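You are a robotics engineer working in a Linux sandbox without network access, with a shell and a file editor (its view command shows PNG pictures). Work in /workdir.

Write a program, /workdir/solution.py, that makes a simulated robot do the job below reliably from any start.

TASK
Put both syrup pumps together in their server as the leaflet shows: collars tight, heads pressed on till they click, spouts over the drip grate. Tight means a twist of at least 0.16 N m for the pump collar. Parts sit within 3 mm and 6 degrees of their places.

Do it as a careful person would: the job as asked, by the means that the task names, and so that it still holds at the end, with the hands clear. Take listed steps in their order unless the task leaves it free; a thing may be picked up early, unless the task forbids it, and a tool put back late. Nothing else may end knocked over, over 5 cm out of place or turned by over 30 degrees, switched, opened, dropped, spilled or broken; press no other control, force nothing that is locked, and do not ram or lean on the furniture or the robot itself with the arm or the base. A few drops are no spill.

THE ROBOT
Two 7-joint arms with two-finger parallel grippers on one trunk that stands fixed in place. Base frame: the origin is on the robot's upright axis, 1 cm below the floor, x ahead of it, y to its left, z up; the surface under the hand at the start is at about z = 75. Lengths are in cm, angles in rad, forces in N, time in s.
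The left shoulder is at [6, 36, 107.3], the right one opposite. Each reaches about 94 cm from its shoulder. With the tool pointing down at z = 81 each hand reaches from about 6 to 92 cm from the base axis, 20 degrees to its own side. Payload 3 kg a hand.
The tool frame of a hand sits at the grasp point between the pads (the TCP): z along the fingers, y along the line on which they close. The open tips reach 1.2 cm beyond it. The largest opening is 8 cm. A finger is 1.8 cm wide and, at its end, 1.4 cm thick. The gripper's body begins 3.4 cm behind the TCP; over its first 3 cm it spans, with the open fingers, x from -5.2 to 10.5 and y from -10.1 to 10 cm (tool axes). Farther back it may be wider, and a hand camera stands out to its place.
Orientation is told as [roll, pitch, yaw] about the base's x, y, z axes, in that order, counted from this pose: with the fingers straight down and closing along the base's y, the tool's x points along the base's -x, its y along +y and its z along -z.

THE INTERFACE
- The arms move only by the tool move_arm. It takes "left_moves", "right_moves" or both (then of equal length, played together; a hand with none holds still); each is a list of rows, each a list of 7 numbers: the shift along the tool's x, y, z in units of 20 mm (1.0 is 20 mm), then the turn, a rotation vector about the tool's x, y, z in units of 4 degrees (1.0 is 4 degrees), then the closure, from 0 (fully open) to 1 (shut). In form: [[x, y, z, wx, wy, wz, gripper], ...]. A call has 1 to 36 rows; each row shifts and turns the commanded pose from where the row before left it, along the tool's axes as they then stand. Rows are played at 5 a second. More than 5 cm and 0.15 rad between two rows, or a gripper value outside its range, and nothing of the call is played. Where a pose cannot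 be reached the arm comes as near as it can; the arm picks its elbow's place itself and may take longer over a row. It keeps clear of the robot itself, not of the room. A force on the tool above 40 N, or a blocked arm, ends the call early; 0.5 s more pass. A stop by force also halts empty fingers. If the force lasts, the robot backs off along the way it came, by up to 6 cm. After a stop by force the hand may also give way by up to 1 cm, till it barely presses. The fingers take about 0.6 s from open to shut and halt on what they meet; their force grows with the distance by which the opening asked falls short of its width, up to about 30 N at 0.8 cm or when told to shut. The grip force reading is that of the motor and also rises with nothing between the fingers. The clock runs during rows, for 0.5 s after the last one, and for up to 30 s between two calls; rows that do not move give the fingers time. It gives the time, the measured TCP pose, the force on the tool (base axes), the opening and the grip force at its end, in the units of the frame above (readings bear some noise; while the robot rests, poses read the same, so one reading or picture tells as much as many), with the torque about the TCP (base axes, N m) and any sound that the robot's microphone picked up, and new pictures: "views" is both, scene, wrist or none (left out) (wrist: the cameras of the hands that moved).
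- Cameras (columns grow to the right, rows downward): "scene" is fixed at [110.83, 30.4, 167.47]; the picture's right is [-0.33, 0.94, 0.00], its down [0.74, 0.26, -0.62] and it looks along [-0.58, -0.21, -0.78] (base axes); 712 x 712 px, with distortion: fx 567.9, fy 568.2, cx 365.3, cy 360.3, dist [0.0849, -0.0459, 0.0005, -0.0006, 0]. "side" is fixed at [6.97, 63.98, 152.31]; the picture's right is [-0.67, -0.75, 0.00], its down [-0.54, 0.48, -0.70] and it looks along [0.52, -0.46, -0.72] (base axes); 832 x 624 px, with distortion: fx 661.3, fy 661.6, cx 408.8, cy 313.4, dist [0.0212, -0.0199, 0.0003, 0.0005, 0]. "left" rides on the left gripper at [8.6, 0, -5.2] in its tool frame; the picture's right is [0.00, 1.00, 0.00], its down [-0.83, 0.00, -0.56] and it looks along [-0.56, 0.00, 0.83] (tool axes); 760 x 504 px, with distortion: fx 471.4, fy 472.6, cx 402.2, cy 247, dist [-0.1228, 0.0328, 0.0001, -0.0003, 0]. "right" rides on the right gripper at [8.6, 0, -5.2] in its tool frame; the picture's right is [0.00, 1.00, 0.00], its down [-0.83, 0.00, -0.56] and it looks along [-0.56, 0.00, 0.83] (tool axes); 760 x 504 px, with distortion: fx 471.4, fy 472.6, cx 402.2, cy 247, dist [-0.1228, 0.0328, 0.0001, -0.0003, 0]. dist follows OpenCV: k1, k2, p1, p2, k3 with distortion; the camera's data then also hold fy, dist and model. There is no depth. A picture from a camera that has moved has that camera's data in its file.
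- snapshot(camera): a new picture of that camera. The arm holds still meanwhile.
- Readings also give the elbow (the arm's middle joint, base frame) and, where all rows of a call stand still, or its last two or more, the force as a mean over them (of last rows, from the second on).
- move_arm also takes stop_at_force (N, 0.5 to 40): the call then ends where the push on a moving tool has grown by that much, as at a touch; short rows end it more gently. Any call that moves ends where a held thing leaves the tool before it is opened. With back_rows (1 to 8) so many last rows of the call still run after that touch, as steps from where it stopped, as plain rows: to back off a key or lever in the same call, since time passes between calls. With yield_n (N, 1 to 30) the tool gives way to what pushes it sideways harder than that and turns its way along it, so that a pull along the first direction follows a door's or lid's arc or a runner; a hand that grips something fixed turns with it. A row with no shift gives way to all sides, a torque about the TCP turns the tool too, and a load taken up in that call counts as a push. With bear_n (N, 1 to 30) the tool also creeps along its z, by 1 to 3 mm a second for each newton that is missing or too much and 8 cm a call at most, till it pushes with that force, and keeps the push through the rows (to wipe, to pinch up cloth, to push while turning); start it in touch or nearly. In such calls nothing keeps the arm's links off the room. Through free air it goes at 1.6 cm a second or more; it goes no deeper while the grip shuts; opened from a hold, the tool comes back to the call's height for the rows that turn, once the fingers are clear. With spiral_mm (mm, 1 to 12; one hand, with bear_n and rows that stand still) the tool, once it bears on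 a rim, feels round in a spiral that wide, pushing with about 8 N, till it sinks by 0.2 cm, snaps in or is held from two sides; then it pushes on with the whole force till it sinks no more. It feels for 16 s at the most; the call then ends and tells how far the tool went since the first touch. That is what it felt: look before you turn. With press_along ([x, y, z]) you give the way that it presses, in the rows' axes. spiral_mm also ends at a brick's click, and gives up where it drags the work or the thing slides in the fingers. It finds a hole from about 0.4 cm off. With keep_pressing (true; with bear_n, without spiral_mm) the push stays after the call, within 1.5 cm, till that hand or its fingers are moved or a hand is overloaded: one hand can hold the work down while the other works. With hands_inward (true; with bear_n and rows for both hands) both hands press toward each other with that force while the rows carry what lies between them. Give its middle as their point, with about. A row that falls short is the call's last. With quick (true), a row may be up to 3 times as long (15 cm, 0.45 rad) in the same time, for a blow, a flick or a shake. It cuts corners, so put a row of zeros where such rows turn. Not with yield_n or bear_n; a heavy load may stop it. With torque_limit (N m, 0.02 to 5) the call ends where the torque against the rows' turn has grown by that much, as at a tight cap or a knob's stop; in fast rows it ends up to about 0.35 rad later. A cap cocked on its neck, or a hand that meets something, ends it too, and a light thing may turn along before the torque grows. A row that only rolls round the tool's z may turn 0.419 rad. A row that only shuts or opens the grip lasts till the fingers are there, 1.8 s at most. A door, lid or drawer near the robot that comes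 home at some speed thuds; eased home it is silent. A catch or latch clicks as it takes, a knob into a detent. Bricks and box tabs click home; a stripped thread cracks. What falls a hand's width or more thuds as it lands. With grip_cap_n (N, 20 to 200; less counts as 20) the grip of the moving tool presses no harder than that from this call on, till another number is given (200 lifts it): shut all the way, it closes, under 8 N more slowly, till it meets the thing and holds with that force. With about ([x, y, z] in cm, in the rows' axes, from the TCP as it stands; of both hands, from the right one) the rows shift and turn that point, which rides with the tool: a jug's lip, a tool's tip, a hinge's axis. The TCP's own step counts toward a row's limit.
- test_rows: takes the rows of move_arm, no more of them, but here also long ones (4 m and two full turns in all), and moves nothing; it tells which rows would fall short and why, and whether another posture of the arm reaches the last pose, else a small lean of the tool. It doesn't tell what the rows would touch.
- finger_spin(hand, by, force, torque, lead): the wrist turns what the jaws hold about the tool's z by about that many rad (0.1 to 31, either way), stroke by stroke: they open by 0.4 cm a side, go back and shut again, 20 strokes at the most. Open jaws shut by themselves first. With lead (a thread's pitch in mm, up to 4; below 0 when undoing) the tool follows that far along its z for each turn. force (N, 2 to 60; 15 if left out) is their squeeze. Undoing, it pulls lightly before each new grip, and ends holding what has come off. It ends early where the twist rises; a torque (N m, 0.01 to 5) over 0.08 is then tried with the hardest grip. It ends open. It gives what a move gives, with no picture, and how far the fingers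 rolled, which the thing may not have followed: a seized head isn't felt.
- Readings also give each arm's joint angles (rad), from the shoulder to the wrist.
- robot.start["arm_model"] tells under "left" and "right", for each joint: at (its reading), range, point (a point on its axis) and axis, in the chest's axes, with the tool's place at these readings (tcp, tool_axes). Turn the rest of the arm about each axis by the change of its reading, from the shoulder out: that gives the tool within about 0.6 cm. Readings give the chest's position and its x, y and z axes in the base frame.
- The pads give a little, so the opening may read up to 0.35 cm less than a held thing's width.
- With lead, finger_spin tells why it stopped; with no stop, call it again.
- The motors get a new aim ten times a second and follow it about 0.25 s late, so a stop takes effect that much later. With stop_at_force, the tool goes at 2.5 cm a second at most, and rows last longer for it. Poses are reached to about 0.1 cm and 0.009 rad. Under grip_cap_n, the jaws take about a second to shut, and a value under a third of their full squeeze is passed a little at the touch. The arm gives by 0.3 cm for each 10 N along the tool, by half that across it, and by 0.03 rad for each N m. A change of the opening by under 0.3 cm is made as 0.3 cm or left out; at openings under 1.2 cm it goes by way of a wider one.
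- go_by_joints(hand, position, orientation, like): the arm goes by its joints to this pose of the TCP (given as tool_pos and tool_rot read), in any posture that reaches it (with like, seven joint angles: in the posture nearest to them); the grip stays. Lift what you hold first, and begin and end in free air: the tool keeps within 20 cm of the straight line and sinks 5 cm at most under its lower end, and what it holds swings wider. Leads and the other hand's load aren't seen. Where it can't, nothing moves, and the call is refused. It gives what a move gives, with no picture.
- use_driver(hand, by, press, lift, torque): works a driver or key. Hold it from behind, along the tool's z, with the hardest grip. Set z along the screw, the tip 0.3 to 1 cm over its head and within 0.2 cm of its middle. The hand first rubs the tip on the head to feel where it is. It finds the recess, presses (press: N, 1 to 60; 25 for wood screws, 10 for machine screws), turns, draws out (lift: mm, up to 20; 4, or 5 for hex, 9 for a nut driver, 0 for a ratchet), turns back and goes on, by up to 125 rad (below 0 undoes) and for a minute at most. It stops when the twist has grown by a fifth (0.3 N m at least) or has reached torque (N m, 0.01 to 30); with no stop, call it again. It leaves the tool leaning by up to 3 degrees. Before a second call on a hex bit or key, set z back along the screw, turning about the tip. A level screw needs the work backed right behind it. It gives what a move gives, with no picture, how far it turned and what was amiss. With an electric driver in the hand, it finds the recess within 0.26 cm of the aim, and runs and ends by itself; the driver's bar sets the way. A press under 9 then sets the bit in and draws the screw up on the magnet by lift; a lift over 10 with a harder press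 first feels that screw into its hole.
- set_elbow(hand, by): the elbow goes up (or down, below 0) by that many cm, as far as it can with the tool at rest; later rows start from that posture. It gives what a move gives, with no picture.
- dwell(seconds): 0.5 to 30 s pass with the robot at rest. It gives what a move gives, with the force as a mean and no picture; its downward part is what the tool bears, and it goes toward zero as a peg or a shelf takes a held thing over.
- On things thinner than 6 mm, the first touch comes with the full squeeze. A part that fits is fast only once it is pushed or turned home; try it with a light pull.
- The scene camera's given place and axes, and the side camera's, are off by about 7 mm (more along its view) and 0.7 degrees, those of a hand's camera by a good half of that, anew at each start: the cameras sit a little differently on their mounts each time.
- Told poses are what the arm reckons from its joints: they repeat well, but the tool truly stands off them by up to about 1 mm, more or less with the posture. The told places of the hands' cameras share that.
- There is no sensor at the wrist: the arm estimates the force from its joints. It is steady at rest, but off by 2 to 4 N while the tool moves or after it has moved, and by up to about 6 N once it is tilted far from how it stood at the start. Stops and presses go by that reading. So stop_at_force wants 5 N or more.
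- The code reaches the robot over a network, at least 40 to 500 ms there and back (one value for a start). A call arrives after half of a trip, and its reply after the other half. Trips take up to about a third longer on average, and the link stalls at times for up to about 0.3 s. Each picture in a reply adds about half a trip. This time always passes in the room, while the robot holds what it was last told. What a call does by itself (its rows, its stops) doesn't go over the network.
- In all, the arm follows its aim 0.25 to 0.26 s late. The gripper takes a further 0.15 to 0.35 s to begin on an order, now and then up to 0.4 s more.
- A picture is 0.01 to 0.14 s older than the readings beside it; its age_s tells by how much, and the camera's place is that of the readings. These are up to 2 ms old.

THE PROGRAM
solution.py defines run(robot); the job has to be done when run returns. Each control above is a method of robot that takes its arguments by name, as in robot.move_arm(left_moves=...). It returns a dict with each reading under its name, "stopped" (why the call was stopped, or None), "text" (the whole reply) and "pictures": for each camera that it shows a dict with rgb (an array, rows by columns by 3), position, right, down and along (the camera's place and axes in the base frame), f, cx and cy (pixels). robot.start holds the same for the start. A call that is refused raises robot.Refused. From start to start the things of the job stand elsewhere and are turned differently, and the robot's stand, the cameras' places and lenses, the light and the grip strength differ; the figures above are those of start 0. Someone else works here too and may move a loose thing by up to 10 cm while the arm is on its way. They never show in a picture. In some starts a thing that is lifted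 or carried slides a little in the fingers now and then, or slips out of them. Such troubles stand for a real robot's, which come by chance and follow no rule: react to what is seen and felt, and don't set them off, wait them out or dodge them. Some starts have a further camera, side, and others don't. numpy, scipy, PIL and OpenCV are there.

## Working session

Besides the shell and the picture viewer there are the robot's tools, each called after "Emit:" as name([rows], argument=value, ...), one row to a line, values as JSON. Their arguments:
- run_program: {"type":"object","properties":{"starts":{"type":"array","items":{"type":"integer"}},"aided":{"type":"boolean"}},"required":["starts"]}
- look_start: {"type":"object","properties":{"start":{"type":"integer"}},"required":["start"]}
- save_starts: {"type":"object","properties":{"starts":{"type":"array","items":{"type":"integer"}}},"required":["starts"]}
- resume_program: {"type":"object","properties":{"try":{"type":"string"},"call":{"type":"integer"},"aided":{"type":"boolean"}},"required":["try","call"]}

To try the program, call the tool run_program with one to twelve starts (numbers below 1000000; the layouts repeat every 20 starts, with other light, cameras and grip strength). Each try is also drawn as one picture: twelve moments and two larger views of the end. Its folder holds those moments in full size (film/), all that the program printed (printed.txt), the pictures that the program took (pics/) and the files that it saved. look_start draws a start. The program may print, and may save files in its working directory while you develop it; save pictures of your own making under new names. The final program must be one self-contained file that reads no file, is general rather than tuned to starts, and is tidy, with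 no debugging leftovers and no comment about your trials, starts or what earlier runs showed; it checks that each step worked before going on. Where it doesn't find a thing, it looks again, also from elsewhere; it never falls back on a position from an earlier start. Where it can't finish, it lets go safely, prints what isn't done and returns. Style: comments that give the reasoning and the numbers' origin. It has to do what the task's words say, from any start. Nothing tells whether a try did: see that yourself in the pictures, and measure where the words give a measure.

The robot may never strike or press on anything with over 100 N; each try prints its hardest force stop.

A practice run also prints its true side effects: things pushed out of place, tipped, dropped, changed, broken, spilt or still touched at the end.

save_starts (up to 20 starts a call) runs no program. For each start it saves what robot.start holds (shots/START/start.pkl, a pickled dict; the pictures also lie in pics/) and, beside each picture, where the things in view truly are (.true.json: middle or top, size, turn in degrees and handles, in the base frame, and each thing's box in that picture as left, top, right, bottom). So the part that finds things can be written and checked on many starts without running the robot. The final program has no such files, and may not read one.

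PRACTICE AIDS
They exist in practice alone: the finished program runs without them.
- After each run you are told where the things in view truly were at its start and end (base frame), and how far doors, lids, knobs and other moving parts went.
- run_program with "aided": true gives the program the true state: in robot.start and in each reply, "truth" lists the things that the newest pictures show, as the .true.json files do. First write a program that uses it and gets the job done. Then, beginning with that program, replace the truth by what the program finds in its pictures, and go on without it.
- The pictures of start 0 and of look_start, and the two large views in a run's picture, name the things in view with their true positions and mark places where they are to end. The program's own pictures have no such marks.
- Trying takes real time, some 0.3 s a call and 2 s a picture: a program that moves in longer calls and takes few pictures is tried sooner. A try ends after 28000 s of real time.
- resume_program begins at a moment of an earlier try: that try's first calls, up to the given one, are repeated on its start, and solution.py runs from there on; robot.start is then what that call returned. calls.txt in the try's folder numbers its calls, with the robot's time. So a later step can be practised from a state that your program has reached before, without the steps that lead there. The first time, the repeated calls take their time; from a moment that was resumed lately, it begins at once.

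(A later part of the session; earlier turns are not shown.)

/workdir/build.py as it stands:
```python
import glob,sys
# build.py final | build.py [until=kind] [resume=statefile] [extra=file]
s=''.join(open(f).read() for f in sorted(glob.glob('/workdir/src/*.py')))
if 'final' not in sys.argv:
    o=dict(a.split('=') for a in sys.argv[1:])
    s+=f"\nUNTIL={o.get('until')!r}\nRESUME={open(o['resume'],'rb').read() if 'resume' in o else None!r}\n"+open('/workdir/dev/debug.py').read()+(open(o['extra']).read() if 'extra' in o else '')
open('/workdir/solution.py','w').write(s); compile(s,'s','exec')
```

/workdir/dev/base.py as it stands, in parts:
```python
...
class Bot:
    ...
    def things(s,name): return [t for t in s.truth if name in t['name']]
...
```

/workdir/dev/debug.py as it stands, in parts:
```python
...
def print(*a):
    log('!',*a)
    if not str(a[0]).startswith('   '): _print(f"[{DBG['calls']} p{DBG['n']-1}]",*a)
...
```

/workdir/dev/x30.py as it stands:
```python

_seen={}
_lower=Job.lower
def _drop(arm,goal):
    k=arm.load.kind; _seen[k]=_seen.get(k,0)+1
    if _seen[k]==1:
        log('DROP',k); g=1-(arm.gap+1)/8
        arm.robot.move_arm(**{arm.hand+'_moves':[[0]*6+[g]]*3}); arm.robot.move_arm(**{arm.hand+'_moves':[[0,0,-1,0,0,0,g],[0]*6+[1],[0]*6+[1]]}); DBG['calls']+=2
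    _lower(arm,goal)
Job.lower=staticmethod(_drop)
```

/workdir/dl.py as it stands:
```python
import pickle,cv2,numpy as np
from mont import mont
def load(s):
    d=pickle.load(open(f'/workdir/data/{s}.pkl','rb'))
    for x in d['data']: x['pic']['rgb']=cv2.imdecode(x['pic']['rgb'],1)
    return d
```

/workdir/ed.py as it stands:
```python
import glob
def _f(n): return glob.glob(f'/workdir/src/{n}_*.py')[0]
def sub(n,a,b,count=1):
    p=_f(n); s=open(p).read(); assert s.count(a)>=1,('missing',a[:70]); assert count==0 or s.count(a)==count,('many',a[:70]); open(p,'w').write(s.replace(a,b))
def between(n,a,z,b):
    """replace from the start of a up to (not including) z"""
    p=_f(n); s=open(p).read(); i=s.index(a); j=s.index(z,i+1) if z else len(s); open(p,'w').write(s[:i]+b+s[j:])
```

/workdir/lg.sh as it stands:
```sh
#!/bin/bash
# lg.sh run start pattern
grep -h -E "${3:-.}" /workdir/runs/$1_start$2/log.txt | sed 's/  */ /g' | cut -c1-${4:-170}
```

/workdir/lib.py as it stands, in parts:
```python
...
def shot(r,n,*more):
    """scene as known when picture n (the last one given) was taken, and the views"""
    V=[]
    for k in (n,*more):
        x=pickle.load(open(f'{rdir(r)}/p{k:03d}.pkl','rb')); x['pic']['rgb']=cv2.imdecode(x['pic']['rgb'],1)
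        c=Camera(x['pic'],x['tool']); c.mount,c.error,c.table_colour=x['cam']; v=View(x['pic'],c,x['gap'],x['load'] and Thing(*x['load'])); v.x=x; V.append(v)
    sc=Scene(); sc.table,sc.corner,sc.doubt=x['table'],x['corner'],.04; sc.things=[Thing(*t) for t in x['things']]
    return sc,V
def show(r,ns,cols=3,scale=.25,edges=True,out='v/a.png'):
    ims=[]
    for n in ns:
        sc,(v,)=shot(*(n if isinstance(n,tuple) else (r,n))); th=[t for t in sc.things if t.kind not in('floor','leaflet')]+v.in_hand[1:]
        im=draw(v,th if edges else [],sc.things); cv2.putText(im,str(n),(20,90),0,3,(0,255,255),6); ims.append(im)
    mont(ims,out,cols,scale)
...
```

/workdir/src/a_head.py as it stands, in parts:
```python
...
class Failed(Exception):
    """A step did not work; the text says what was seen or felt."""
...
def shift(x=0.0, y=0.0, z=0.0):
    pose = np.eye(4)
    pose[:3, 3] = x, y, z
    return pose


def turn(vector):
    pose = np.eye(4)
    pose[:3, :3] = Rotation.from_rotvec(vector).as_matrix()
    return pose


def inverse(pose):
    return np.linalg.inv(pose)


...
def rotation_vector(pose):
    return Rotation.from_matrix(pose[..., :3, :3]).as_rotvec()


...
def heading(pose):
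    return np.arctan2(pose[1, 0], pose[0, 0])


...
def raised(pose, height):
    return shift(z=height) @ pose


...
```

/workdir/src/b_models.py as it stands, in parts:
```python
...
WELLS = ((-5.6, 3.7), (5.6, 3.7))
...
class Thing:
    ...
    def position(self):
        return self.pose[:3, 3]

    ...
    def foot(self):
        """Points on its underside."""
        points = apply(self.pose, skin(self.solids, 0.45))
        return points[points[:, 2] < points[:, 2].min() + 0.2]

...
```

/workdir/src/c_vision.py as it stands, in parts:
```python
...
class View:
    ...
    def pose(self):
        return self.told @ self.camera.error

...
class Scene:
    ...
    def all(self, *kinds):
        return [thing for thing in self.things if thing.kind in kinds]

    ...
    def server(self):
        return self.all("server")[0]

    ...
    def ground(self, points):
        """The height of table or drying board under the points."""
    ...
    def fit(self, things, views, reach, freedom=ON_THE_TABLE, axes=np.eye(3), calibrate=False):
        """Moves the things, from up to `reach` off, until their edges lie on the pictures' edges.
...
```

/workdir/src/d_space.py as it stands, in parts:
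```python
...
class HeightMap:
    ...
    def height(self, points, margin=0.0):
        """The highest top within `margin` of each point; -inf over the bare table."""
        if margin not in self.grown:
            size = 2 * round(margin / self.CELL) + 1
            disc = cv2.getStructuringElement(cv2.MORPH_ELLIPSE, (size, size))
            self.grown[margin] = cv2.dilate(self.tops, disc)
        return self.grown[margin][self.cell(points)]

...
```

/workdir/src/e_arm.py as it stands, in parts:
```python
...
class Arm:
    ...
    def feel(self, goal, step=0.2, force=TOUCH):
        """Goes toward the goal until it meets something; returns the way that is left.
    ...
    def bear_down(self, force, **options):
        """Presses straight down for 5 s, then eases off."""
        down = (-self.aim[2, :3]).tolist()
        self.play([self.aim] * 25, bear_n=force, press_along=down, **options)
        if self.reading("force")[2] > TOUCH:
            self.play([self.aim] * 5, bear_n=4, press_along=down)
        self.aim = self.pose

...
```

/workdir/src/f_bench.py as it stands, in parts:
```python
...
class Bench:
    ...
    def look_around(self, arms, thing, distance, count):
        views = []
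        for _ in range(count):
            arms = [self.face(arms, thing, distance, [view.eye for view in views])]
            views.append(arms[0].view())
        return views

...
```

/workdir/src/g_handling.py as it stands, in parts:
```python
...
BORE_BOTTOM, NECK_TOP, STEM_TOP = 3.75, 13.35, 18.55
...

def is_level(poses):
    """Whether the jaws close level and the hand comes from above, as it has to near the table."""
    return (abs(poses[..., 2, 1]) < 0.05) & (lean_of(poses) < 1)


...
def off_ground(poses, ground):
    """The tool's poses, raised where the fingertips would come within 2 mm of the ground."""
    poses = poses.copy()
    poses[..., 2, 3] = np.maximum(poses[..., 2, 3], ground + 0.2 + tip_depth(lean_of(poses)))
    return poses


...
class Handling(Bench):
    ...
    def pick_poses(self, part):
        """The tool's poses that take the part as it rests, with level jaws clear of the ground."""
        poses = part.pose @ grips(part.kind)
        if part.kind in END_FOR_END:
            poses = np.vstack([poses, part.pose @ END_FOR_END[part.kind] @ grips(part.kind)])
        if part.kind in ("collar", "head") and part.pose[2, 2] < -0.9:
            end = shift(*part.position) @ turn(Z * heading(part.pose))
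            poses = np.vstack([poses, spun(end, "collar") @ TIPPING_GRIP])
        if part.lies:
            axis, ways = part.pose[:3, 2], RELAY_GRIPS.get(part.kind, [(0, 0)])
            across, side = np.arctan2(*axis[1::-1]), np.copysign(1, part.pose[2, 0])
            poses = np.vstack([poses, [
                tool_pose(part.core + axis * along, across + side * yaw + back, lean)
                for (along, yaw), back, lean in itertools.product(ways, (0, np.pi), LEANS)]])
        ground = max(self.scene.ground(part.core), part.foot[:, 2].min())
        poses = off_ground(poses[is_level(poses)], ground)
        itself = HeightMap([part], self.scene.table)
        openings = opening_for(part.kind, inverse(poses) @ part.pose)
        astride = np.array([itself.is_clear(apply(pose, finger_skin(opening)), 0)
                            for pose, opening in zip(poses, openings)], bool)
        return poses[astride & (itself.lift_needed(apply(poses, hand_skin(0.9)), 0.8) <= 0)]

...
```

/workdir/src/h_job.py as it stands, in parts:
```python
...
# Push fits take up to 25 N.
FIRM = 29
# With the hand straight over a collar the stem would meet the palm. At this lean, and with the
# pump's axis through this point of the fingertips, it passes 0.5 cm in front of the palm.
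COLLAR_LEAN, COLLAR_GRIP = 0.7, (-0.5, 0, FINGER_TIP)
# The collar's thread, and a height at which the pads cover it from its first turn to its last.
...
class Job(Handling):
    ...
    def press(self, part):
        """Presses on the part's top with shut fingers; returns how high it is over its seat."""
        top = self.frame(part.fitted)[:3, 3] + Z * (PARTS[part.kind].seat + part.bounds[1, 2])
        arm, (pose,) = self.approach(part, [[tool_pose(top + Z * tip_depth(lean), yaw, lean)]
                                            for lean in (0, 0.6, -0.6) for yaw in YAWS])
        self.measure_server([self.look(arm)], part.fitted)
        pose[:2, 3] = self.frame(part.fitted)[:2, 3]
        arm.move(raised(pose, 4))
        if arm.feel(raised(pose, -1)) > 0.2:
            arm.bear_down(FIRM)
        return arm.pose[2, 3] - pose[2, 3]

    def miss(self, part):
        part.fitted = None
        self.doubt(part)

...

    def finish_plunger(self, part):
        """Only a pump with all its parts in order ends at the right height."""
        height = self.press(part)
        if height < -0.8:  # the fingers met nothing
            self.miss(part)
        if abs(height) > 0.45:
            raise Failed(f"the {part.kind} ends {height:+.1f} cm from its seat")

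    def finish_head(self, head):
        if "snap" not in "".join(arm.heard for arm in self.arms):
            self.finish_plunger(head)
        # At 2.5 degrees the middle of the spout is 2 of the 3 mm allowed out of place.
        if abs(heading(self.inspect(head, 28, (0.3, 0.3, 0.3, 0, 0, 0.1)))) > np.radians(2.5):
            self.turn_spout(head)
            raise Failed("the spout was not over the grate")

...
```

Emit:
run_program(starts=[133,138], aided=true)

```text
start 133: the program ran to its end; ended at 712 s after 425 calls; force stops 0; side effects: sy ball1 on the floor; picture: runs/055_start133/film.png
truly, at the start (base frame, cm): syrup server middle [46.6, 10.2, 78.9], turned -90.0 degrees; drip grate middle [27.4, 8.8, 74.2], turned -88.0 degrees; pump barrel middle [67.3, 25.5, 79.1], turned 28.0 degrees; valve ball middle [61.6, -14.5, 74.1], turned -57.0 degrees; pump spring middle [34.6, -9.0, 75.6], turned -53.0 degrees; pump plunger middle [61.9, -22.2, 77.7], turned 76.0 degrees; pump barrel middle [50.2, 38.5, 79.1], turned -56.0 degrees; valve ball middle [28.4, -23.9, 74.1], turned 155.0 degrees; pump spring middle [62.1, 0.2, 75.6], turned -123.0 degrees; pump plunger middle [28.2, -9.1, 77.7], turned 112.0 degrees; pump collar middle [54.4, 49.9, 74.4], turned -95.0 degrees; pump head middle [27.4, 31.9, 74.7], turned 6.0 degrees; pump collar middle [38.9, 32.9, 74.4], turned 63.0 degrees; pump head middle [28.9, 44.3, 74.7], turned 112.0 degrees; drying board middle [46.5, -20.4, 74.3], turned -88.0 degrees; syrup pump leaflet middle [78.9, -15.6, 86.6], turned -90.0 degrees
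truly, at the end (base frame, cm): syrup server middle [46.6, 10.2, 78.9], turned -90.0 degrees; drip grate middle [40.8, 10.3, 75.1], turned -91.0 degrees; pump barrel middle [50.4, 15.7, 80.9], turned 0.0 degrees; valve ball middle [50.4, 15.8, 77.1], turned -57.0 degrees; pump spring middle [34.6, -9.0, 75.6], turned -53.0 degrees; pump plunger middle [61.9, -22.2, 77.7], turned 76.0 degrees; pump barrel middle [50.3, 4.6, 80.9], turned -90.0 degrees; valve ball middle [-36.0, -44.0, 0.1], turned 64.0 degrees; pump spring middle [62.1, 0.2, 75.6], turned -123.0 degrees; pump plunger middle [28.2, -9.1, 77.7], turned 112.0 degrees; pump collar middle [54.4, 49.9, 74.4], turned -95.0 degrees; pump head middle [27.4, 31.9, 74.7], turned 6.0 degrees; pump collar middle [38.9, 32.9, 74.4], turned 63.0 degrees; pump head middle [28.9, 44.3, 74.7], turned 112.0 degrees; breakfast box right front ear middle [33.8, -69.3, 73.5], turned to -0.0 degrees (shut 90.0, open 0.0); breakfast box right side middle [34.2, -81.1, 73.5], turned to 0.0 degrees (shut 90.0, open 0.0)
truly, parts that move: breakfast box right front ear turns from 90 (shut) to 0 (open) degrees: -0 at the start, -0 to -0 on the way, -0 at the end; breakfast box inner wall turns from 90 (shut) to 0 (open) degrees: 0 at the start, 0 to 0 on the way, 0 at the end; breakfast box right side turns from 90 (shut) to 0 (open) degrees: 0 at the start, 0 to 0 on the way, 0 at the end
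[112 p31] grate: the grate is no longer between the fingers
[159 p40] barrel: the barrel is no longer between the fingers
[217 p52] ball: the ball is no longer between the fingers
[226 p54] ball: the arm finds no clear way
[237 p56] ball: the ball is not seen where it was
[260 p61] ball: the ball is not seen where it was
[421 p110] ball: no hand can get at the ball
[421 p110] ball: no hand can get at the ball
[421 p110] ball: no hand can get at the ball
[421 p110] ball: no hand can get at the ball
[421 p110] ball: no hand can get at the ball
[421 p110] ball: no hand can get at the ball
[421 p110] ball: no hand can get at the ball
[421 p110] ball: no hand can get at the ball
[421 p110] ball: no hand can get at the ball
[421 p110] ball: no hand can get at the ball
[421 p110] ball: no hand can get at the ball
[421 p110] Stopped: the ball could not be fitted. Not done: ball, spring, spring, plunger, plunger, collar, collar, head, head.

start 138: the program ran to its end; ended at 1690 s after 841 calls; force stops 0; side effects: none; picture: runs/055_start138/film.png
truly, at the start (base frame, cm): syrup server middle [58.0, -2.7, 79.3], turned 177.0 degrees; drip grate middle [35.7, 0.2, 74.6], turned -94.0 degrees; pump barrel middle [61.8, 14.6, 79.5], turned 71.0 degrees; valve ball middle [27.2, 1.7, 74.5], turned 22.0 degrees; pump spring middle [49.4, -21.9, 76.0], turned 36.0 degrees; pump plunger middle [56.5, -42.8, 78.9], turned 15.0 degrees; pump barrel middle [61.8, 33.9, 79.5], turned -10.0 degrees; valve ball middle [55.2, -34.9, 75.3], turned 74.0 degrees; pump spring middle [29.9, -14.4, 76.0], turned 91.0 degrees; pump plunger middle [65.1, -22.1, 78.1], turned 41.0 degrees; pump collar middle [51.8, 21.8, 74.8], turned -93.0 degrees; pump head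 middle [36.4, 18.0, 75.1], turned -169.0 degrees; pump collar middle [40.9, 28.5, 74.8], turned 26.0 degrees; pump head middle [75.4, 12.4, 75.1], turned 79.0 degrees; syrup pump leaflet middle [78.7, -37.8, 87.0], turned -91.0 degrees; drying board middle [49.3, -34.7, 74.7], turned -91.0 degrees
truly, at the end (base frame, cm): syrup server middle [58.0, -2.7, 79.3], turned 177.0 degrees; drip grate middle [58.2, 3.2, 75.5], turned -3.0 degrees; pump barrel middle [52.2, -6.1, 81.3], turned 86.0 degrees; valve ball middle [63.4, -6.6, 77.5], turned 22.0 degrees; pump spring middle [63.4, -6.6, 81.2], turned 64.0 degrees; pump plunger middle [52.2, -6.1, 87.8], turned 10.0 degrees; pump barrel middle [63.4, -6.6, 81.3], turned -3.0 degrees; valve ball middle [52.3, -6.1, 77.5], turned 88.0 degrees; pump spring middle [52.2, -6.2, 81.2], turned 88.0 degrees; pump plunger middle [63.3, -6.6, 87.8], turned 39.0 degrees; pump collar middle [52.2, -6.1, 86.5], turned -127.0 degrees; pump head middle [36.4, 18.0, 75.1], turned -169.0 degrees; pump collar middle [63.4, -6.6, 86.5], turned 25.0 degrees; pump head middle [63.5, -2.2, 91.3], turned -180.0 degrees; applesauce cup middle [37.1, -63.9, 75.4], turned -94.0 degrees; breakfast box right front ear middle [31.9, -81.2, 73.9], turned to -0.0 degrees (shut 90.0, open 0.0)
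truly, parts that move: breakfast box inner wall turns from 90 (shut) to 0 (open) degrees: 0 at the start, 0 to 0 on the way, 0 at the end; breakfast box right front ear turns from 90 (shut) to 0 (open) degrees: -0 at the start, -0 to -0 on the way, -0 at the end
[114 p31] grate: the grate is no longer between the fingers
[180 p43] barrel: the barrel is no longer between the fingers
[239 p55] ball: the ball is no longer between the fingers
[298 p65] spring: the spring is no longer between the fingers
[354 p75] plunger: the plunger is no longer between the fingers
[425 p85] collar: the collar is no longer between the fingers
[527 p92] collar: the collar is not seen where it was
[661 p105] head: the server is not seen where it was
[693 p112] head: the head is no longer between the fingers
[704 p113] head: the head ends +0.9 cm from its seat
[715 p114] head: the head ends +0.9 cm from its seat
[726 p115] head: the head ends +1.1 cm from its seat
[737 p116] head: the head ends +1.1 cm from its seat
[748 p117] head: the head ends +1.1 cm from its seat
[759 p118] head: the head ends +1.1 cm from its seat
[770 p119] head: the head ends +1.1 cm from its seat
[781 p120] head: the head ends +1.1 cm from its seat
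[792 p121] head: the head ends +1.1 cm from its seat
[803 p122] head: the head ends +1.1 cm from its seat
[814 p123] head: the head ends +1.1 cm from its seat
[825 p124] head: the head ends +1.1 cm from its seat
[836 p125] head: the head ends +1.1 cm from its seat
[836 p125] Stopped: the head could not be fitted. Not done: head, head.
```

```bash
cd /workdir && ./lg.sh 055 133 . 170 | sed -n '/===== ball (5.6/,$p' | head -24; ./lg.sh 055 138 . 170 | sed -n '/===== head/,$p' | head -36; python3 - <<'E'
from lib import *
show('055_133',[55,56,57,60,61,('055_138',105),('055_138',112),('055_138',113),('055_138',115)],3,.19)
E
```

```text
[222 p53] ===== ball (5.6, 3.7) 382.0
[222 p53] pick ball left [ 28.39 -23.9 73.42] lean 0.2 
[226 p54] ! ball: the arm finds no clear way
[226 p54] pick ball left [ 28.23 -23.77 73.42] lean 0.2 
[236 p56] . l stop7 z 2.1 off [ 0.04 -0.01 -0.04] F [ 1.2 -0.4 0.6] gap 2.9 
[237 p56] . l grip200 z 2.52 off [ 0.1 -0.1 0.38] F [0.8 0.4 8.2] gap 0.0 
[237 p56] ! ball: the ball is not seen where it was
[249 p59] found ball p57 [ 28.33 -24.59 1.09] [-0.17 0.11 0.12] a0.0 t60/0
[249 p59] pick ball left [ 28.33 -24.59 73.42] lean 0.4 
[259 p61] . l stop7 z 2.25 off [ 0. -0.01 0.01] F [-0.6 -2.4 -0.3] gap 2.9 
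[260 p61] . l grip200 z 2.27 off [ 0.01 -0.02 0.03] F [ 0. -1.8 -0.3] gap 0.0 thud 
[260 p61] ! ball: the ball is not seen where it was
[261 p61] . l z 2.27 off [ 0. -0.02 0.03] F [ 0. -1.8 -0.3] gap 1.3 thud 
[421 p110] found ball p62 [ 92.56 -48.48 1.09] [ 42.16 -64.28 -2.88] a0.0 t1/0
[421 p110] ! ball: no hand can get at the ball
[421 p110] ! ball: no hand can get at the ball
[421 p110] ! ball: no hand can get at the ball
[421 p110] ! ball: no hand can get at the ball
[421 p110] ! ball: no hand can get at the ball
[421 p110] ! ball: no hand can get at the ball
[421 p110] ! ball: no hand can get at the ball
[421 p110] ! ball: no hand can get at the ball
[421 p110] ! ball: no hand can get at the ball
[421 p110] ! ball: no hand can get at the ball
[654 p104] ===== head (-5.6, 3.7) 1315.1
[654 p104] pick head left [71.23 13.26 73.68] lean 0.0 
[661 p105] ! head: the server is not seen where it was
[670 p108] found server p106 [57.88 -2.62 5.6 ] [-0.12 -0.02 -0.02] a0.5 t0/0
[670 p108] pick head left [71.23 13.26 73.68] lean 0.0 
[680 p110] . l stop7 z 1.79 off [-0.02 0.04 -0.01] F [-2.1 1.8 -0.5] gap 4.72 
[681 p110] . l grip200 z 1.79 off [-0.02 0.03 -0.01] F [-2. 1.7 -0.5] gap 3.39 
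[681 p110] picked head [-0.08 -0.03 0.02] a-0.2 t1/0 24.6
[681 p110] way head (20, [8, 8, 10, 15, 21])
[682 p110] q3 0.024 -0.192 [ 0.08 0.03 -0.02]
[686 p111] server [-0.04 -0.15 0.02] a0.5 t0/0 [ 0. -0.08 0.04] a0.3 t0/0 0.82
[686 p111] load head None [-0.08 -0.06 -0.04] a0.2 t1/0 -> [ 0. -0.04 -0.07] a-0.1 t1/0
[689 p112] server [-0.05 -0.12 0.02] a0.5 t0/0 [-0.01 -0.06 0.04] a0.3 t0/0 0.88
[689 p112] load head None [-0.05 -0.01 -0.08] a-0.1 t0/0 -> [-0.02 -0.01 -0.11] a-0.2 t0/0
[690 p112] DROP head
[693 p112] . l stop7 z 21.96 off [ 0.01 -0.1 3.12] F [-1.9 2.9 0.7] gap 0.0 EXC 
[693 p112] ! head: the head is no longer between the fingers
[699 p113] server [-0.04 -0.11 0.02] a0.5 t0/0 [ 0.02 -0.03 0.04] a-0.7 t0/0 0.89
[701 p113] . l stop7 z 22.14 off [ 0.05 -0.03 2.04] F [-0.5 1.4 2.2] gap 0.0 STOP 18/25 
[702 p113] . l stop7 z 22.15 off [ 0.05 -0.08 2.05] F [0.2 0.8 2.9] gap 0.0 STOP 4 /11 
[703 p113] . l bear29 z 22.01 off [ 0.18 -0.14 -0.14] F [-3. 1.5 28.6] gap 0.0 
[704 p113] . l bear4 z 22.03 off [ 0.07 -0.05 -0.12] F [ 0. -2.7 3.3] gap 0.0 
[704 p113] press head 0.93
[704 p113] ! head: the head ends +0.9 cm from its seat
[710 p114] server [-0.04 -0.12 0.02] a0.5 t0/0 [-0.05 -0.03 0.04] a-0.7 t0/0 0.88
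[712 p114] . l stop7 z 22.17 off [ 0.11 -0.06 2.07] F [-1.7 1.1 0.4] gap 0.0 STOP 18/25 
[713 p114] . l stop7 z 22.16 off [ 0.08 -0.07 2.06] F [-2.2 2.6 -1.3] gap 0.0 STOP 4 /11 
[714 p114] . l bear29 z 22.0 off [ 0.14 -0.21 -0.16] F [-4.5 1.9 28. ] gap 0.0 
[715 p114] . l bear4 z 22.03 off [ 0.05 -0.13 -0.13] F [-0.1 0.1 3.9] gap 0.0 
[715 p114] press head 0.93
[715 p114] ! head: the head ends +0.9 cm from its seat
[721 p115] server [-0.01 -0.12 0.02] a0.5 t0/0 [-0.04 -0.06 0.04] a-0.7 t0/0 0.84
[723 p115] . l stop7 z 22.23 off [ 0.05 -0.05 2.13] F [-0.6 1.3 2.3] gap 0.0 STOP 18/25 
[724 p115] . l stop7 z 22.22 off [ 0.06 -0.05 2.12] F [-1.3 2.8 1.1] gap 0.0 STOP 4 /11 
[725 p115] . l bear29 z 22.16 off [ 0.2 -0.18 -0.06] F [-1.9 2.9 29. ] gap 0.0 
[726 p115] . l bear4 z 22.19 off [ 0.05 -0.05 -0.03] F [0.3 2.5 3.9] gap 0.0 
```

View /workdir/v/a.png

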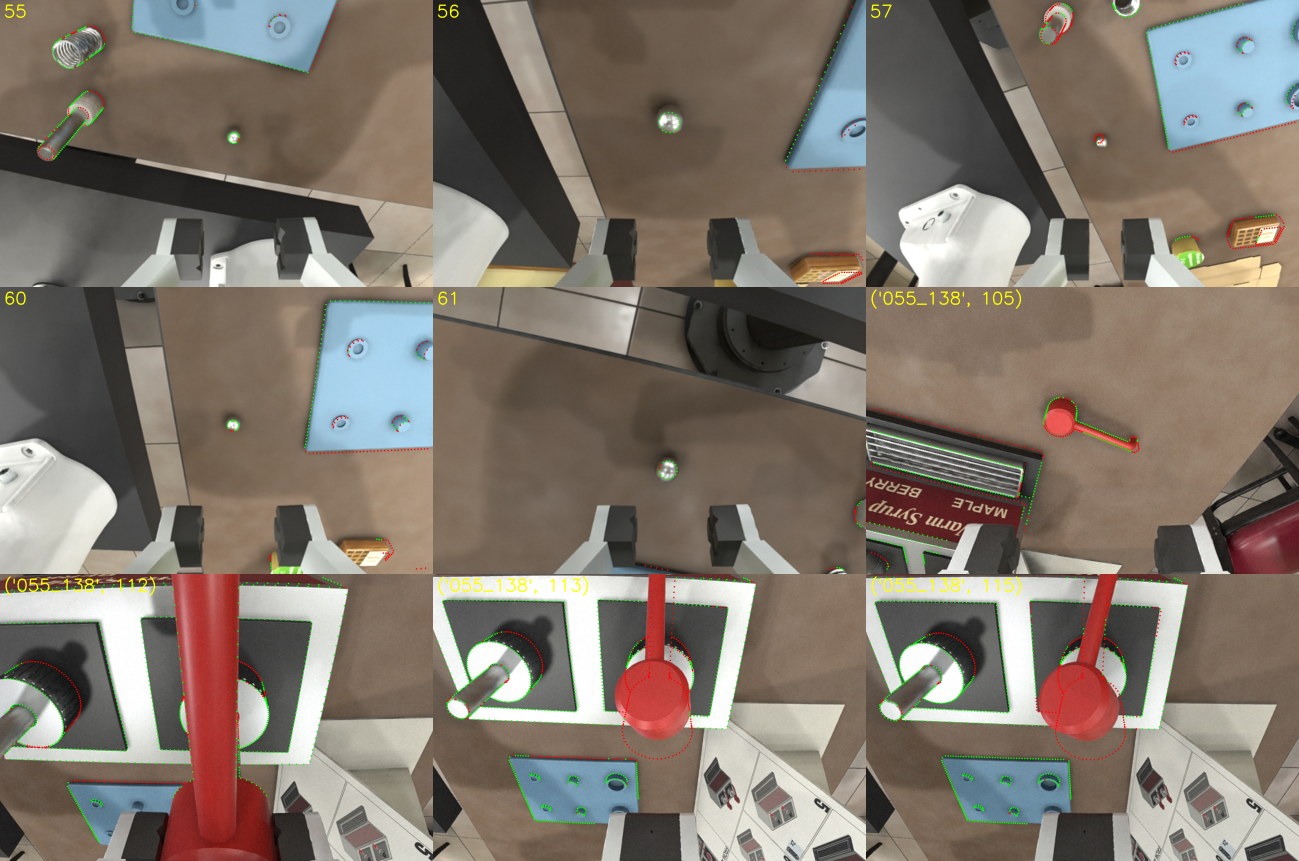

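```bash
cd /workdir && for r in 035 041 042 049; do echo -n "$r: "; cat runs/${r}_*/log.txt | grep -B1 "picked ball" | grep grip200 | awk '{printf "%s ",$7}'; echo; done; cat > e20.py <<'E'
from ed import *
sub('g','''        ground = max(self.scene.ground(part.core), part.foot[:, 2].min())
''','''        ground = max(self.scene.ground(part.core), min(part.position[2], *part.foot[:, 2]))
''')
between('h','''    def finish_plunger''','''        # At 2.5 degrees''','''    def finish_plunger(self, plunger):
        """Only a pump with all its parts in order ends at the right height."""
        if abs(height := self.press(plunger)) > SEATED:
            raise Failed(f"the plunger ends {height:+.1f} cm from its seat")

    def locate_cocked(self, head):
        """A head that is not pressed on hangs on the stem's top, tipped by its spout's weight."""
        views = self.look_around(self.arms, head, 28, 2)
        guesses = [Thing("head", raised(head.pose, 0.9) @ turn(X * tilt))
                   for tilt in (0, 0.2, 0.4, 0.6)]
        supports = [self.scene.fit([guess], views, 1.5, (0.3, 0.3, 0.3, 0.1, 0, 0.1),
                                   head.pose[:3, :3]) for guess in guesses]
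        return guesses[np.argmax(supports)].pose

    def finish_head(self, head):
        clicked = "snap" in "".join(arm.heard for arm in self.arms)
        if not clicked and abs(self.press(head)) > SEATED:
            head.pose, head.fitted = self.locate_cocked(head), None
            raise Failed("the head does not click on, and has to be put on anew")
''')
sub('h','''        if arm.feel(raised(pose, -1)) > 0.2:
            arm.bear_down(FIRM)
        return''','''        if arm.feel(raised(pose, -1)) < 0.2:  # the fingers met nothing
            self.miss(part)
        arm.bear_down(FIRM)
        return''')
sub('h','''FIRM = 29
''','''FIRM = 29
# A seated part is felt within 0.3 cm of its height; one that is hung up stands 0.9 cm higher.
SEATED = 0.45
''')
E
python3 e20.py; grep -h "\] press" runs/04*/log.txt runs/05*/log.txt | awk '{print $4,$5}' | sort -k1,1 -k2,2n | awk '{a[$1]=a[$1]" "$2} END {for(k in a) print k,a[k]}' | cut -c1-700; ./lg.sh 055 138 . 170 | sed -n '/DROP plunger/,/=====/p'; ls runs/055_start138/state*
```

```text
035: 1.44 1.37 1.36 1.55 1.37 1.33 2.19 2.12 1.48 2.23 1.54 2.37 1.37 1.56 
041: 2.0 1.96 1.98 1.97 1.94 2.11 2.0 1.98 1.94 2.04 2.01 2.27 2.16 2.18 2.11 2.79 2.78 2.8 
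042: 1.98 1.92 1.96 2.15 2.19 1.97 1.98 2.01 2.17 2.3 1.98 2.02 2.12 2.4 1.96 2.73 1.98 2.23 2.15 2.77 2.0 2.09 
049: 2.03 1.95 2.22 2.01 1.97 2.12 2.03 1.99 1.96 1.94 1.93 2.28 2.07 2.1 2.1 2.77 2.76 2.78 
plunger  -0.07 -0.07 -0.05 -0.05 -0.04 -0.04 -0.03 -0.02 -0.02 -0.01 -0.0 0.0 0.0 0.0 0.0 0.0 0.0 0.0 0.0 0.01 0.01 0.02 0.02 0.02 0.03 0.03 0.03 0.03 0.03 0.04 0.04 0.04 0.04 0.04 0.04 0.05 0.06 0.07 0.07 0.07 0.07 0.07 0.08 0.08 0.09 0.09 0.09 0.09 0.1 0.1 0.11 0.11 0.12 0.13 0.14 0.15 0.19 0.19 0.19 0.22 0.24
head  0.93 0.93 1.08 1.09 1.09 1.1 1.1 1.1 1.11 1.11 1.12 1.13 1.13
[351 p75] DROP plunger
[354 p75] . r stop7 z 23.03 off [0.07 0.02 5.55] F [-0.7 1.4 -1.5] gap 0.0 EXC 
[354 p75] ! plunger: the plunger is no longer between the fingers
[359 p76] server [-0.14 -0. 0.02] a0.4 t0/0 [-0.06 0.04 0.04] a-0.1 t0/0 0.75
[361 p76] . r stop7 z 22.99 off [-0.02 -0.05 4.24] F [2.4 1.9 0.4] gap 0.0 STOP 8 /25 
[362 p76] . r stop7 z 22.97 off [0.06 0. 4.22] F [ 1.2 0.1 -2.7] gap 0.0 STOP 4 /22 
[363 p76] . r bear29 z 19.78 off [ 0.16 0.03 -3.19] F [-4.3 -2.9 28.5] gap 0.0 the arm fell short [ 0.43 0.44 0.04 1.83 -0.03 0.86 -1.87]
[364 p76] . r bear4 z 19.77 off [-0.1 -0.08 -0.01] F [3.2 1.6 3.1] gap 0.0 
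[364 p76] press plunger 0.02
[364 p76] ===== plunger (5.6, 3.7) 699.4
runs/055_start138/state158.pkl
runs/055_start138/state188.pkl
runs/055_start138/state216.pkl
runs/055_start138/state244.pkl
runs/055_start138/state273.pkl
runs/055_start138/state303.pkl
runs/055_start138/state329.pkl
runs/055_start138/state364.pkl
runs/055_start138/state401.pkl
runs/055_start138/state516.pkl
runs/055_start138/state654.pkl
runs/055_start138/state88.pkl
```

```bash
cd /workdir && python3 build.py extra=dev/x30.py resume=runs/055_start138/state654.pkl && python3 -c "import solution" && sed -n 652,657p runs/055_start138/calls.txt
```

```text
652 1313.7 s go_by_joints
653 1315.1 s dwell
654 1315.4 s snapshot
655 1319.4 s go_by_joints
656 1321.8 s go_by_joints
657 1323.9 s go_by_joints
```

Emit:
resume_program(try="055_start138", call=654, aided=true)

```text
start 138: the program ran to its end; ended at 1734 s after 235 calls; force stops 0; side effects: none; picture: runs/056_start138/film.png
truly, at the start (base frame, cm): syrup server middle [58.0, -2.7, 79.3], turned 177.0 degrees; drip grate middle [35.7, 0.2, 74.6], turned -94.0 degrees; pump barrel middle [61.8, 14.6, 79.5], turned 71.0 degrees; valve ball middle [27.2, 1.7, 74.5], turned 22.0 degrees; pump spring middle [49.4, -21.9, 76.0], turned 36.0 degrees; pump plunger middle [56.5, -42.8, 78.9], turned 15.0 degrees; pump barrel middle [61.8, 33.9, 79.5], turned -10.0 degrees; valve ball middle [55.2, -34.9, 75.3], turned 74.0 degrees; pump spring middle [29.9, -14.4, 76.0], turned 91.0 degrees; pump plunger middle [65.1, -22.1, 78.1], turned 41.0 degrees; pump collar middle [51.8, 21.8, 74.8], turned -93.0 degrees; pump head middle [36.4, 18.0, 75.1], turned -169.0 degrees; pump collar middle [40.9, 28.5, 74.8],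 turned 26.0 degrees; pump head middle [75.4, 12.4, 75.1], turned 79.0 degrees; syrup pump leaflet middle [78.7, -37.8, 87.0], turned -91.0 degrees; drying board middle [49.3, -34.7, 74.7], turned -91.0 degrees
truly, at the end (base frame, cm): syrup server middle [58.0, -2.6, 79.3], turned 177.0 degrees; drip grate middle [58.2, 3.2, 75.5], turned -3.0 degrees; pump barrel middle [52.2, -6.1, 81.3], turned 86.0 degrees; valve ball middle [63.3, -6.5, 77.5], turned 22.0 degrees; pump spring middle [63.4, -6.6, 81.2], turned 64.0 degrees; pump plunger middle [52.2, -6.1, 87.8], turned 10.0 degrees; pump barrel middle [63.4, -6.5, 81.3], turned -3.0 degrees; valve ball middle [52.3, -6.1, 77.5], turned 88.0 degrees; pump spring middle [52.2, -6.2, 81.2], turned 88.0 degrees; pump plunger middle [63.3, -6.5, 87.8], turned 38.0 degrees; pump collar middle [52.2, -6.1, 86.5], turned -127.0 degrees; pump head middle [36.4, 18.0, 75.1], turned -169.0 degrees; pump collar middle [63.4, -6.5, 86.5], turned 25.0 degrees; pump head middle [63.6, -2.4, 89.8], turned -177.0 degrees; applesauce cup middle [37.1, -63.9, 75.4], turned -94.0 degrees; breakfast box right front ear middle [31.9, -81.2, 73.9], turned to -0.0 degrees (shut 90.0, open 0.0)
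truly, parts that move: breakfast box inner wall turns from 90 (shut) to 0 (open) degrees: 0 at the start, 0 to 0 on the way, 0 at the end; breakfast box right front ear turns from 90 (shut) to 0 (open) degrees: -0 at the start, -0 to -0 on the way, -0 at the end
[9 p2] head: the server is not seen where it was
[41 p9] head: the head is no longer between the fingers
[59 p12] head: the head does not click on, and has to be put on anew
[71 p14] head: the head is not seen where it was
[231 p63] Stopped: the head is nowhere to be seen. Not done: head, head.
```

```bash
cd /workdir && ./lg.sh 056 138 . 170 | sed -n '/DROP/,$p' | head -24; python3 - <<'E'
from lib import *
show('056_138',[11,12,13,14,15,16],3,.19)
for n in (11,14,15):
    sc,(v,)=shot('056_138',n); print([(t['centre'],t['tilt'],t['yaw']) for t in v.x['truth'] if 'head' in t['name']],[ (t.middle,np.degrees(rotation_vector(inverse(sc.server.pose)@t.pose))) for t in sc.all('head')][-1])
E
```

```text
[38 p9] DROP head
[41 p9] . l stop7 z 22.0 off [ 0.01 -0.14 3.2 ] F [-0.3 0.5 -0.8] gap 0.0 EXC 
[41 p9] ! head: the head is no longer between the fingers
[47 p10] server [-0.04 -0.12 0.02] a0.5 t0/0 [ 0.02 -0.04 0.04] a-0.7 t0/0 0.87
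[49 p10] . l stop7 z 22.11 off [ 0.06 -0.09 2.01] F [-0.6 0.5 0.7] gap 0.0 STOP 18/25 
[50 p10] . l stop7 z 22.13 off [ 0.04 -0.11 2.03] F [-0.1 1.9 0.4] gap 0.0 STOP 4 /11 
[51 p10] . l bear29 z 22.02 off [ 0.14 -0.2 -0.11] F [-4. 2.6 28.8] gap 0.0 
[52 p10] . l bear4 z 22.04 off [ 0.02 -0.09 -0.09] F [-1. -1.3 3.7] gap 0.0 
[52 p10] press head 0.94
[59 p12] ! head: the head does not click on, and has to be put on anew
[60 p12] pick head left [62.68 -6.41 91.36] lean 0.7 
[70 p14] . l stop7 z 18.94 off [ 0.03 0.11 -0.08] F [-1.1 -1. 0. ] gap 4.69 
[71 p14] . l grip200 z 18.97 off [ 0.03 0.1 -0.05] F [-1.2 -0.8 0.2] gap 3.81 
[71 p14] ! head: the head is not seen where it was
[231 p63] LOST head p15
[231 p63] ! Stopped: the head is nowhere to be seen. Not done: head, head.
[([36.4, 18.0, 75.1], 1, -169.0), ([63.8, -2.4, 89.7], 48, -178.0)] (array([63.54, -2.43, 92.18]), array([ 0.,  0., -0.]))
[([36.4, 18.0, 75.1], 1, -169.0), ([63.8, -2.4, 89.7], 48, -178.0)] (array([63.6 , -2.31, 89.62]), array([42.02, -3.02, -9.11]))
[([36.4, 18.0, 75.1], 1, -169.0), ([63.6, -2.4, 89.8], 47, -177.0)] (array([63.62, -2.26, 89.62]), array([42.05, -2.34, -7.33]))
```

View /workdir/v/a.png

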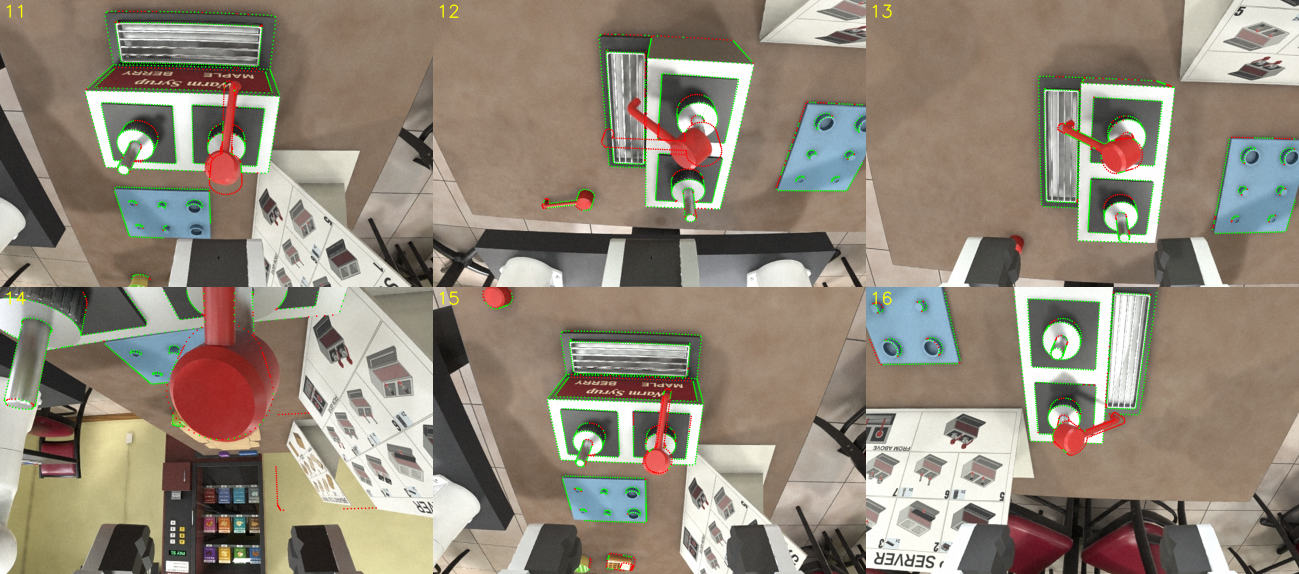

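```bash
cd /workdir && cat > t93.py <<'E'
from lib import *
for r,ns in (('056_138',(11,12)),('056_138',(15,16)),('055_138',(113,))):
    sc,V=shot(r,*ns); h=[t for t in sc.all('head') if t.position[2]>85][0]; sc.things.remove(h)
    seat=raised(sc.server.pose@shift(*WELLS[0]),17.1)
    print([(t['centre'],t['tilt'],t['yaw']) for t in V[0].x['truth'] if 'head' in t['name']][-1])
    for tilt in (0,.25,.5,.75):
        g=Thing('head',raised(seat,.9)@turn(X*tilt)); o=[]
        for _ in range(3):
            u=sc.fit([g],V,1.5,(.3,.3,.3,.1,.1,.1)); o.append(f"{u:.2f} {np.degrees(np.arccos(g.pose[2,2])):.0f} {np.degrees(np.arcsin(g.pose[2,0])):.0f} {np.degrees(heading(g.pose)):.0f} |")
        print(tilt,*o,g.middle)
E
python3 t93.py
```

```text
([63.8, -2.4, 89.7], 48, -178.0)
0 0.32 1 0 172 | 0.31 5 5 173 | 0.30 16 15 171 | [63.47 -1.25 91.85]
0.25 0.37 27 6 169 | 0.50 40 -2 169 | 0.58 48 -9 178 | [63.66 -2.43 89.83]
0.5 0.51 39 0 168 | 0.54 44 -3 170 | 0.58 47 -9 178 | [63.66 -2.43 89.83]
0.75 0.58 48 -10 179 | 0.63 48 -12 -179 | 0.63 48 -12 -179 | [63.66 -2.44 89.79]
([63.6, -2.4, 89.8], 47, -177.0)
0 0.35 10 -5 173 | 0.34 11 -6 173 | 0.34 11 -6 173 | [63.32 -1.48 92.5 ]
0.25 0.30 17 -6 174 | 0.41 40 -4 173 | 0.56 48 -8 177 | [63.37 -2.44 89.91]
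0.5 0.51 45 -7 176 | 0.64 47 -13 -178 | 0.65 47 -13 -178 | [63.45 -2.41 89.83]
0.75 0.53 48 -6 175 | 0.63 47 -12 -179 | 0.64 47 -12 -178 | [63.44 -2.41 89.83]
([63.3, -2.6, 89.5], 50, -175.0)
0 0.50 7 -2 179 | 0.57 11 -1 179 | 0.68 19 -0 178 | [63.31 -1.08 91.23]
0.25 0.56 14 -2 179 | 0.69 19 -0 178 | 0.71 20 0 178 | [63.29 -1.11 91.17]
0.5 0.71 38 1 178 | 0.74 42 4 174 | 0.73 41 -2 -179 | [63.28 -2.19 90.17]
0.75 0.80 45 -3 -177 | 0.85 47 -4 -176 | 0.83 47 -5 -176 | [63.28 -2.67 89.46]
```

```bash
cd /workdir && cat > e20.py <<'E'
from ed import *
between('h','''        guesses = [Thing("head"''','''    def finish_head''','''        guesses = [Thing("head", raised(head.pose, 0.9) @ turn(X * tilt))
                   for tilt in (0, 0.25, 0.5, 0.75)]
        for _ in range(3):
            supports = [self.scene.fit([guess], views, 1.5, (0.3, 0.3, 0.3, 0.1, 0.1, 0.1))
                        for guess in guesses]
        return guesses[np.argmax(supports)].pose

''')
sub('g','''def is_level(poses):
    """Whether the jaws close level and the hand comes from above, as it has to near the table."""
    return (abs(poses[..., 2, 1]) < 0.05)''','''def is_level(poses, slope=0.05):
    """Whether the jaws close level and the hand comes from above, as it has to near the table."""
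    return (abs(poses[..., 2, 1]) < slope)''')
sub('g','''        poses = off_ground(poses[is_level(poses)], ground)
''','''        on_stem = part.position[2] > self.scene.table + STEM_TOP - 2
        poses = off_ground(poses[is_level(poses, 0.4) if on_stem else is_level(poses)], ground)
''')
E
python3 e20.py; python3 build.py extra=dev/x30.py resume=runs/055_start138/state654.pkl && python3 -c "import solution"
```

```text
(no output)
```

Emit:
resume_program(try="055_start138", call=654, aided=true)

```text
start 138: the program ran to its end; ended at 1569 s after 135 calls; force stops 0; side effects: none; picture: runs/057_start138/film.png
truly, at the start (base frame, cm): syrup server middle [58.0, -2.7, 79.3], turned 177.0 degrees; drip grate middle [35.7, 0.2, 74.6], turned -94.0 degrees; pump barrel middle [61.8, 14.6, 79.5], turned 71.0 degrees; valve ball middle [27.2, 1.7, 74.5], turned 22.0 degrees; pump spring middle [49.4, -21.9, 76.0], turned 36.0 degrees; pump plunger middle [56.5, -42.8, 78.9], turned 15.0 degrees; pump barrel middle [61.8, 33.9, 79.5], turned -10.0 degrees; valve ball middle [55.2, -34.9, 75.3], turned 74.0 degrees; pump spring middle [29.9, -14.4, 76.0], turned 91.0 degrees; pump plunger middle [65.1, -22.1, 78.1], turned 41.0 degrees; pump collar middle [51.8, 21.8, 74.8], turned -93.0 degrees; pump head middle [36.4, 18.0, 75.1], turned -169.0 degrees; pump collar middle [40.9, 28.5, 74.8], turned 26.0 degrees; pump head middle [75.4, 12.4, 75.1], turned 79.0 degrees; syrup pump leaflet middle [78.7, -37.8, 87.0], turned -91.0 degrees; drying board middle [49.3, -34.7, 74.7], turned -91.0 degrees
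truly, at the end (base frame, cm): syrup server middle [58.0, -2.6, 79.3], turned 177.0 degrees; drip grate middle [58.2, 3.2, 75.5], turned -3.0 degrees; pump barrel middle [52.2, -6.1, 81.3], turned 86.0 degrees; pump plunger middle [52.2, -6.1, 87.8], turned 10.0 degrees; pump barrel middle [63.4, -6.6, 81.3], turned -3.0 degrees; pump plunger middle [63.4, -6.6, 87.8], turned 38.0 degrees; pump collar middle [52.2, -6.1, 86.5], turned -127.0 degrees; pump head middle [52.4, -1.9, 92.4], turned 177.0 degrees; pump collar middle [63.4, -6.6, 86.5], turned 24.0 degrees; pump head middle [63.5, -2.4, 92.3], turned 178.0 degrees; applesauce cup middle [37.1, -63.9, 75.4], turned -94.0 degrees; breakfast box right front ear middle [31.9, -81.2, 73.9], turned to -0.0 degrees (shut 90.0, open 0.0); breakfast box inner wall middle [43.3, -76.5, 73.9], turned to 0.0 degrees (shut 90.0, open 0.0); breakfast box wall top middle [43.2, -79.2, 73.9], turned to -0.0 degrees (shut 90.0, open 0.0); breakfast box right side middle [31.2, -93.0, 73.9], turned to 0.0 degrees (shut 90.0, open 0.0); breakfast box front wall middle [43.0, -82.0, 73.9], turned to -0.0 degrees (shut 90.0, open 0.0)
truly, parts that move: breakfast box inner wall turns from 90 (shut) to 0 (open) degrees: 0 at the start, 0 to 0 on the way, 0 at the end; breakfast box right front ear turns from 90 (shut) to 0 (open) degrees: -0 at the start, -0 to -0 on the way, -0 at the end; breakfast box wall top turns from 90 (shut) to 0 (open) degrees: -0 at the start, -0 to -0 on the way, -0 at the end; breakfast box right side turns from 90 (shut) to 0 (open) degrees: 0 at the start, 0 to 0 on the way, 0 at the end; breakfast box front wall turns from 90 (shut) to 0 (open) degrees: -0 at the start, -0 to -0 on the way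, -0 at the end
[9 p2] head: the server is not seen where it was
[41 p9] head: the head is no longer between the fingers
[59 p12] head: the head does not click on, and has to be put on anew
[131 p26] Both pumps are put together.
```

```bash
cd /workdir && python3 build.py final && awk 'length>100' solution.py | wc -l && python3 -c "import solution" && (export OMP_NUM_THREADS=1; python3 t10.py 3 > o1.txt 2>&1 & python3 t10.py 13 | cut -c1-200; wait; cat o1.txt | cut -c1-200)
```

```text
0
plunger: the plunger is not seen where it was
plunger: the plunger is not seen where it was
plunger: the plunger is not seen where it was
plunger: the plunger is not seen where it was
plunger: the plunger is not seen where it was
plunger: the plunger is not seen where it was
plunger: the plunger is not seen where it was
plunger: the plunger is not seen where it was
plunger: the plunger is not seen where it was
plunger: the plunger is not seen where it was
plunger: the plunger is not seen where it was
plunger: the plunger is not seen where it was
plunger: the plunger is not seen where it was
plunger: the plunger is not seen where it was
Stopped: the plunger could not be fitted. Not done: plunger, plunger, collar, collar, head, head.
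13 graL0.2 barL0.0 barL0.0 balL0.2 balL0.4 sprL0.0 sprL0.0 pluL0.0 pluL0.0 pluL0.0 pluL0.0 pluL0.0 pluL0.0 pluL0.0 pluL0.0 pluL0.0 pluL0.0 pluL0.0 pluL0.0 pluL0.0 pluL0.0 432 calls 44 s
plunger: the plunger is not seen where it was
plunger: the plunger is not seen where it was
plunger: the plunger is not seen where it was
plunger: the plunger is not seen where it was
plunger: the plunger is not seen where it was
plunger: the plunger is not seen where it was
plunger: the plunger is not seen where it was
plunger: the plunger is not seen where it was
plunger: the plunger is not seen where it was
plunger: the plunger is not seen where it was
plunger: the plunger is not seen where it was
plunger: the plunger is not seen where it was
plunger: the plunger is not seen where it was
plunger: the plunger is not seen where it was
Stopped: the plunger could not be fitted. Not done: plunger, plunger, collar, collar, head, head.
3 graR0.4 barL0.0 barL0.2 balR0.0 balR0.2 sprR0.0 sprR0.0 pluR0.0 pluR0.0 pluR0.0 pluR0.0 pluR0.0 pluR0.0 pluR0.0 pluR0.0 pluR0.0 pluR0.0 pluR0.0 pluR0.0 pluR0.0 pluR0.0 430 calls 43 s
```

```bash
cd /workdir && grep -n "press\|miss" t10.py | cut -c1-220
```

```text
23:r0=Job.press; Job.press=lambda s,*a:r0(s,*a)*0
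```

```bash
cd /workdir && sed -i '23s/$/; Job.miss=lambda s,p:None/' t10.py && (export OMP_NUM_THREADS=1; python3 t10.py 3 18 > o1.txt 2>&1 & python3 t10.py 13 15 | cut -c1-200; wait; cat o1.txt | cut -c1-200)
```

```text
Both pumps are put together.
13 graL0.2 barL0.0 barL0.0 balL0.2 balL0.4 sprL0.0 sprL0.0 pluL0.0 pluR0.0 colR0.0 [l14] colL0.0 [l17] heaL0.6 heaL0.8 365 calls 31 s
Both pumps are put together.
15 barL0.0 graR0.2 barL0.0 barR0.0 balR0.4 balL0.6 sprR0.4 pluL0.0 sprR0.8 pluR0.0 pluR0.0 colL0.0 [l14] colL0.2 [l17] heaR0.2 heaL0.2 396 calls 44 s
Both pumps are put together.
3 graR0.4 barL0.0 barL0.2 balR0.0 balR0.2 sprR0.0 sprR0.0 pluR0.0 pluL0.0 colR0.0 [l10] colL0.0 [r13] heaR0.0 heaR0.2 354 calls 30 s
Both pumps are put together.
18 graR0.2 barL0.0 barL0.0 barL0.0 balL0.2 balR0.2 sprL0.0 sprL0.0 pluR0.0 pluR0.0 colR0.0 [r14] colR0.0 [l16] heaL0.0 heaR0.2 371 calls 57 s
```

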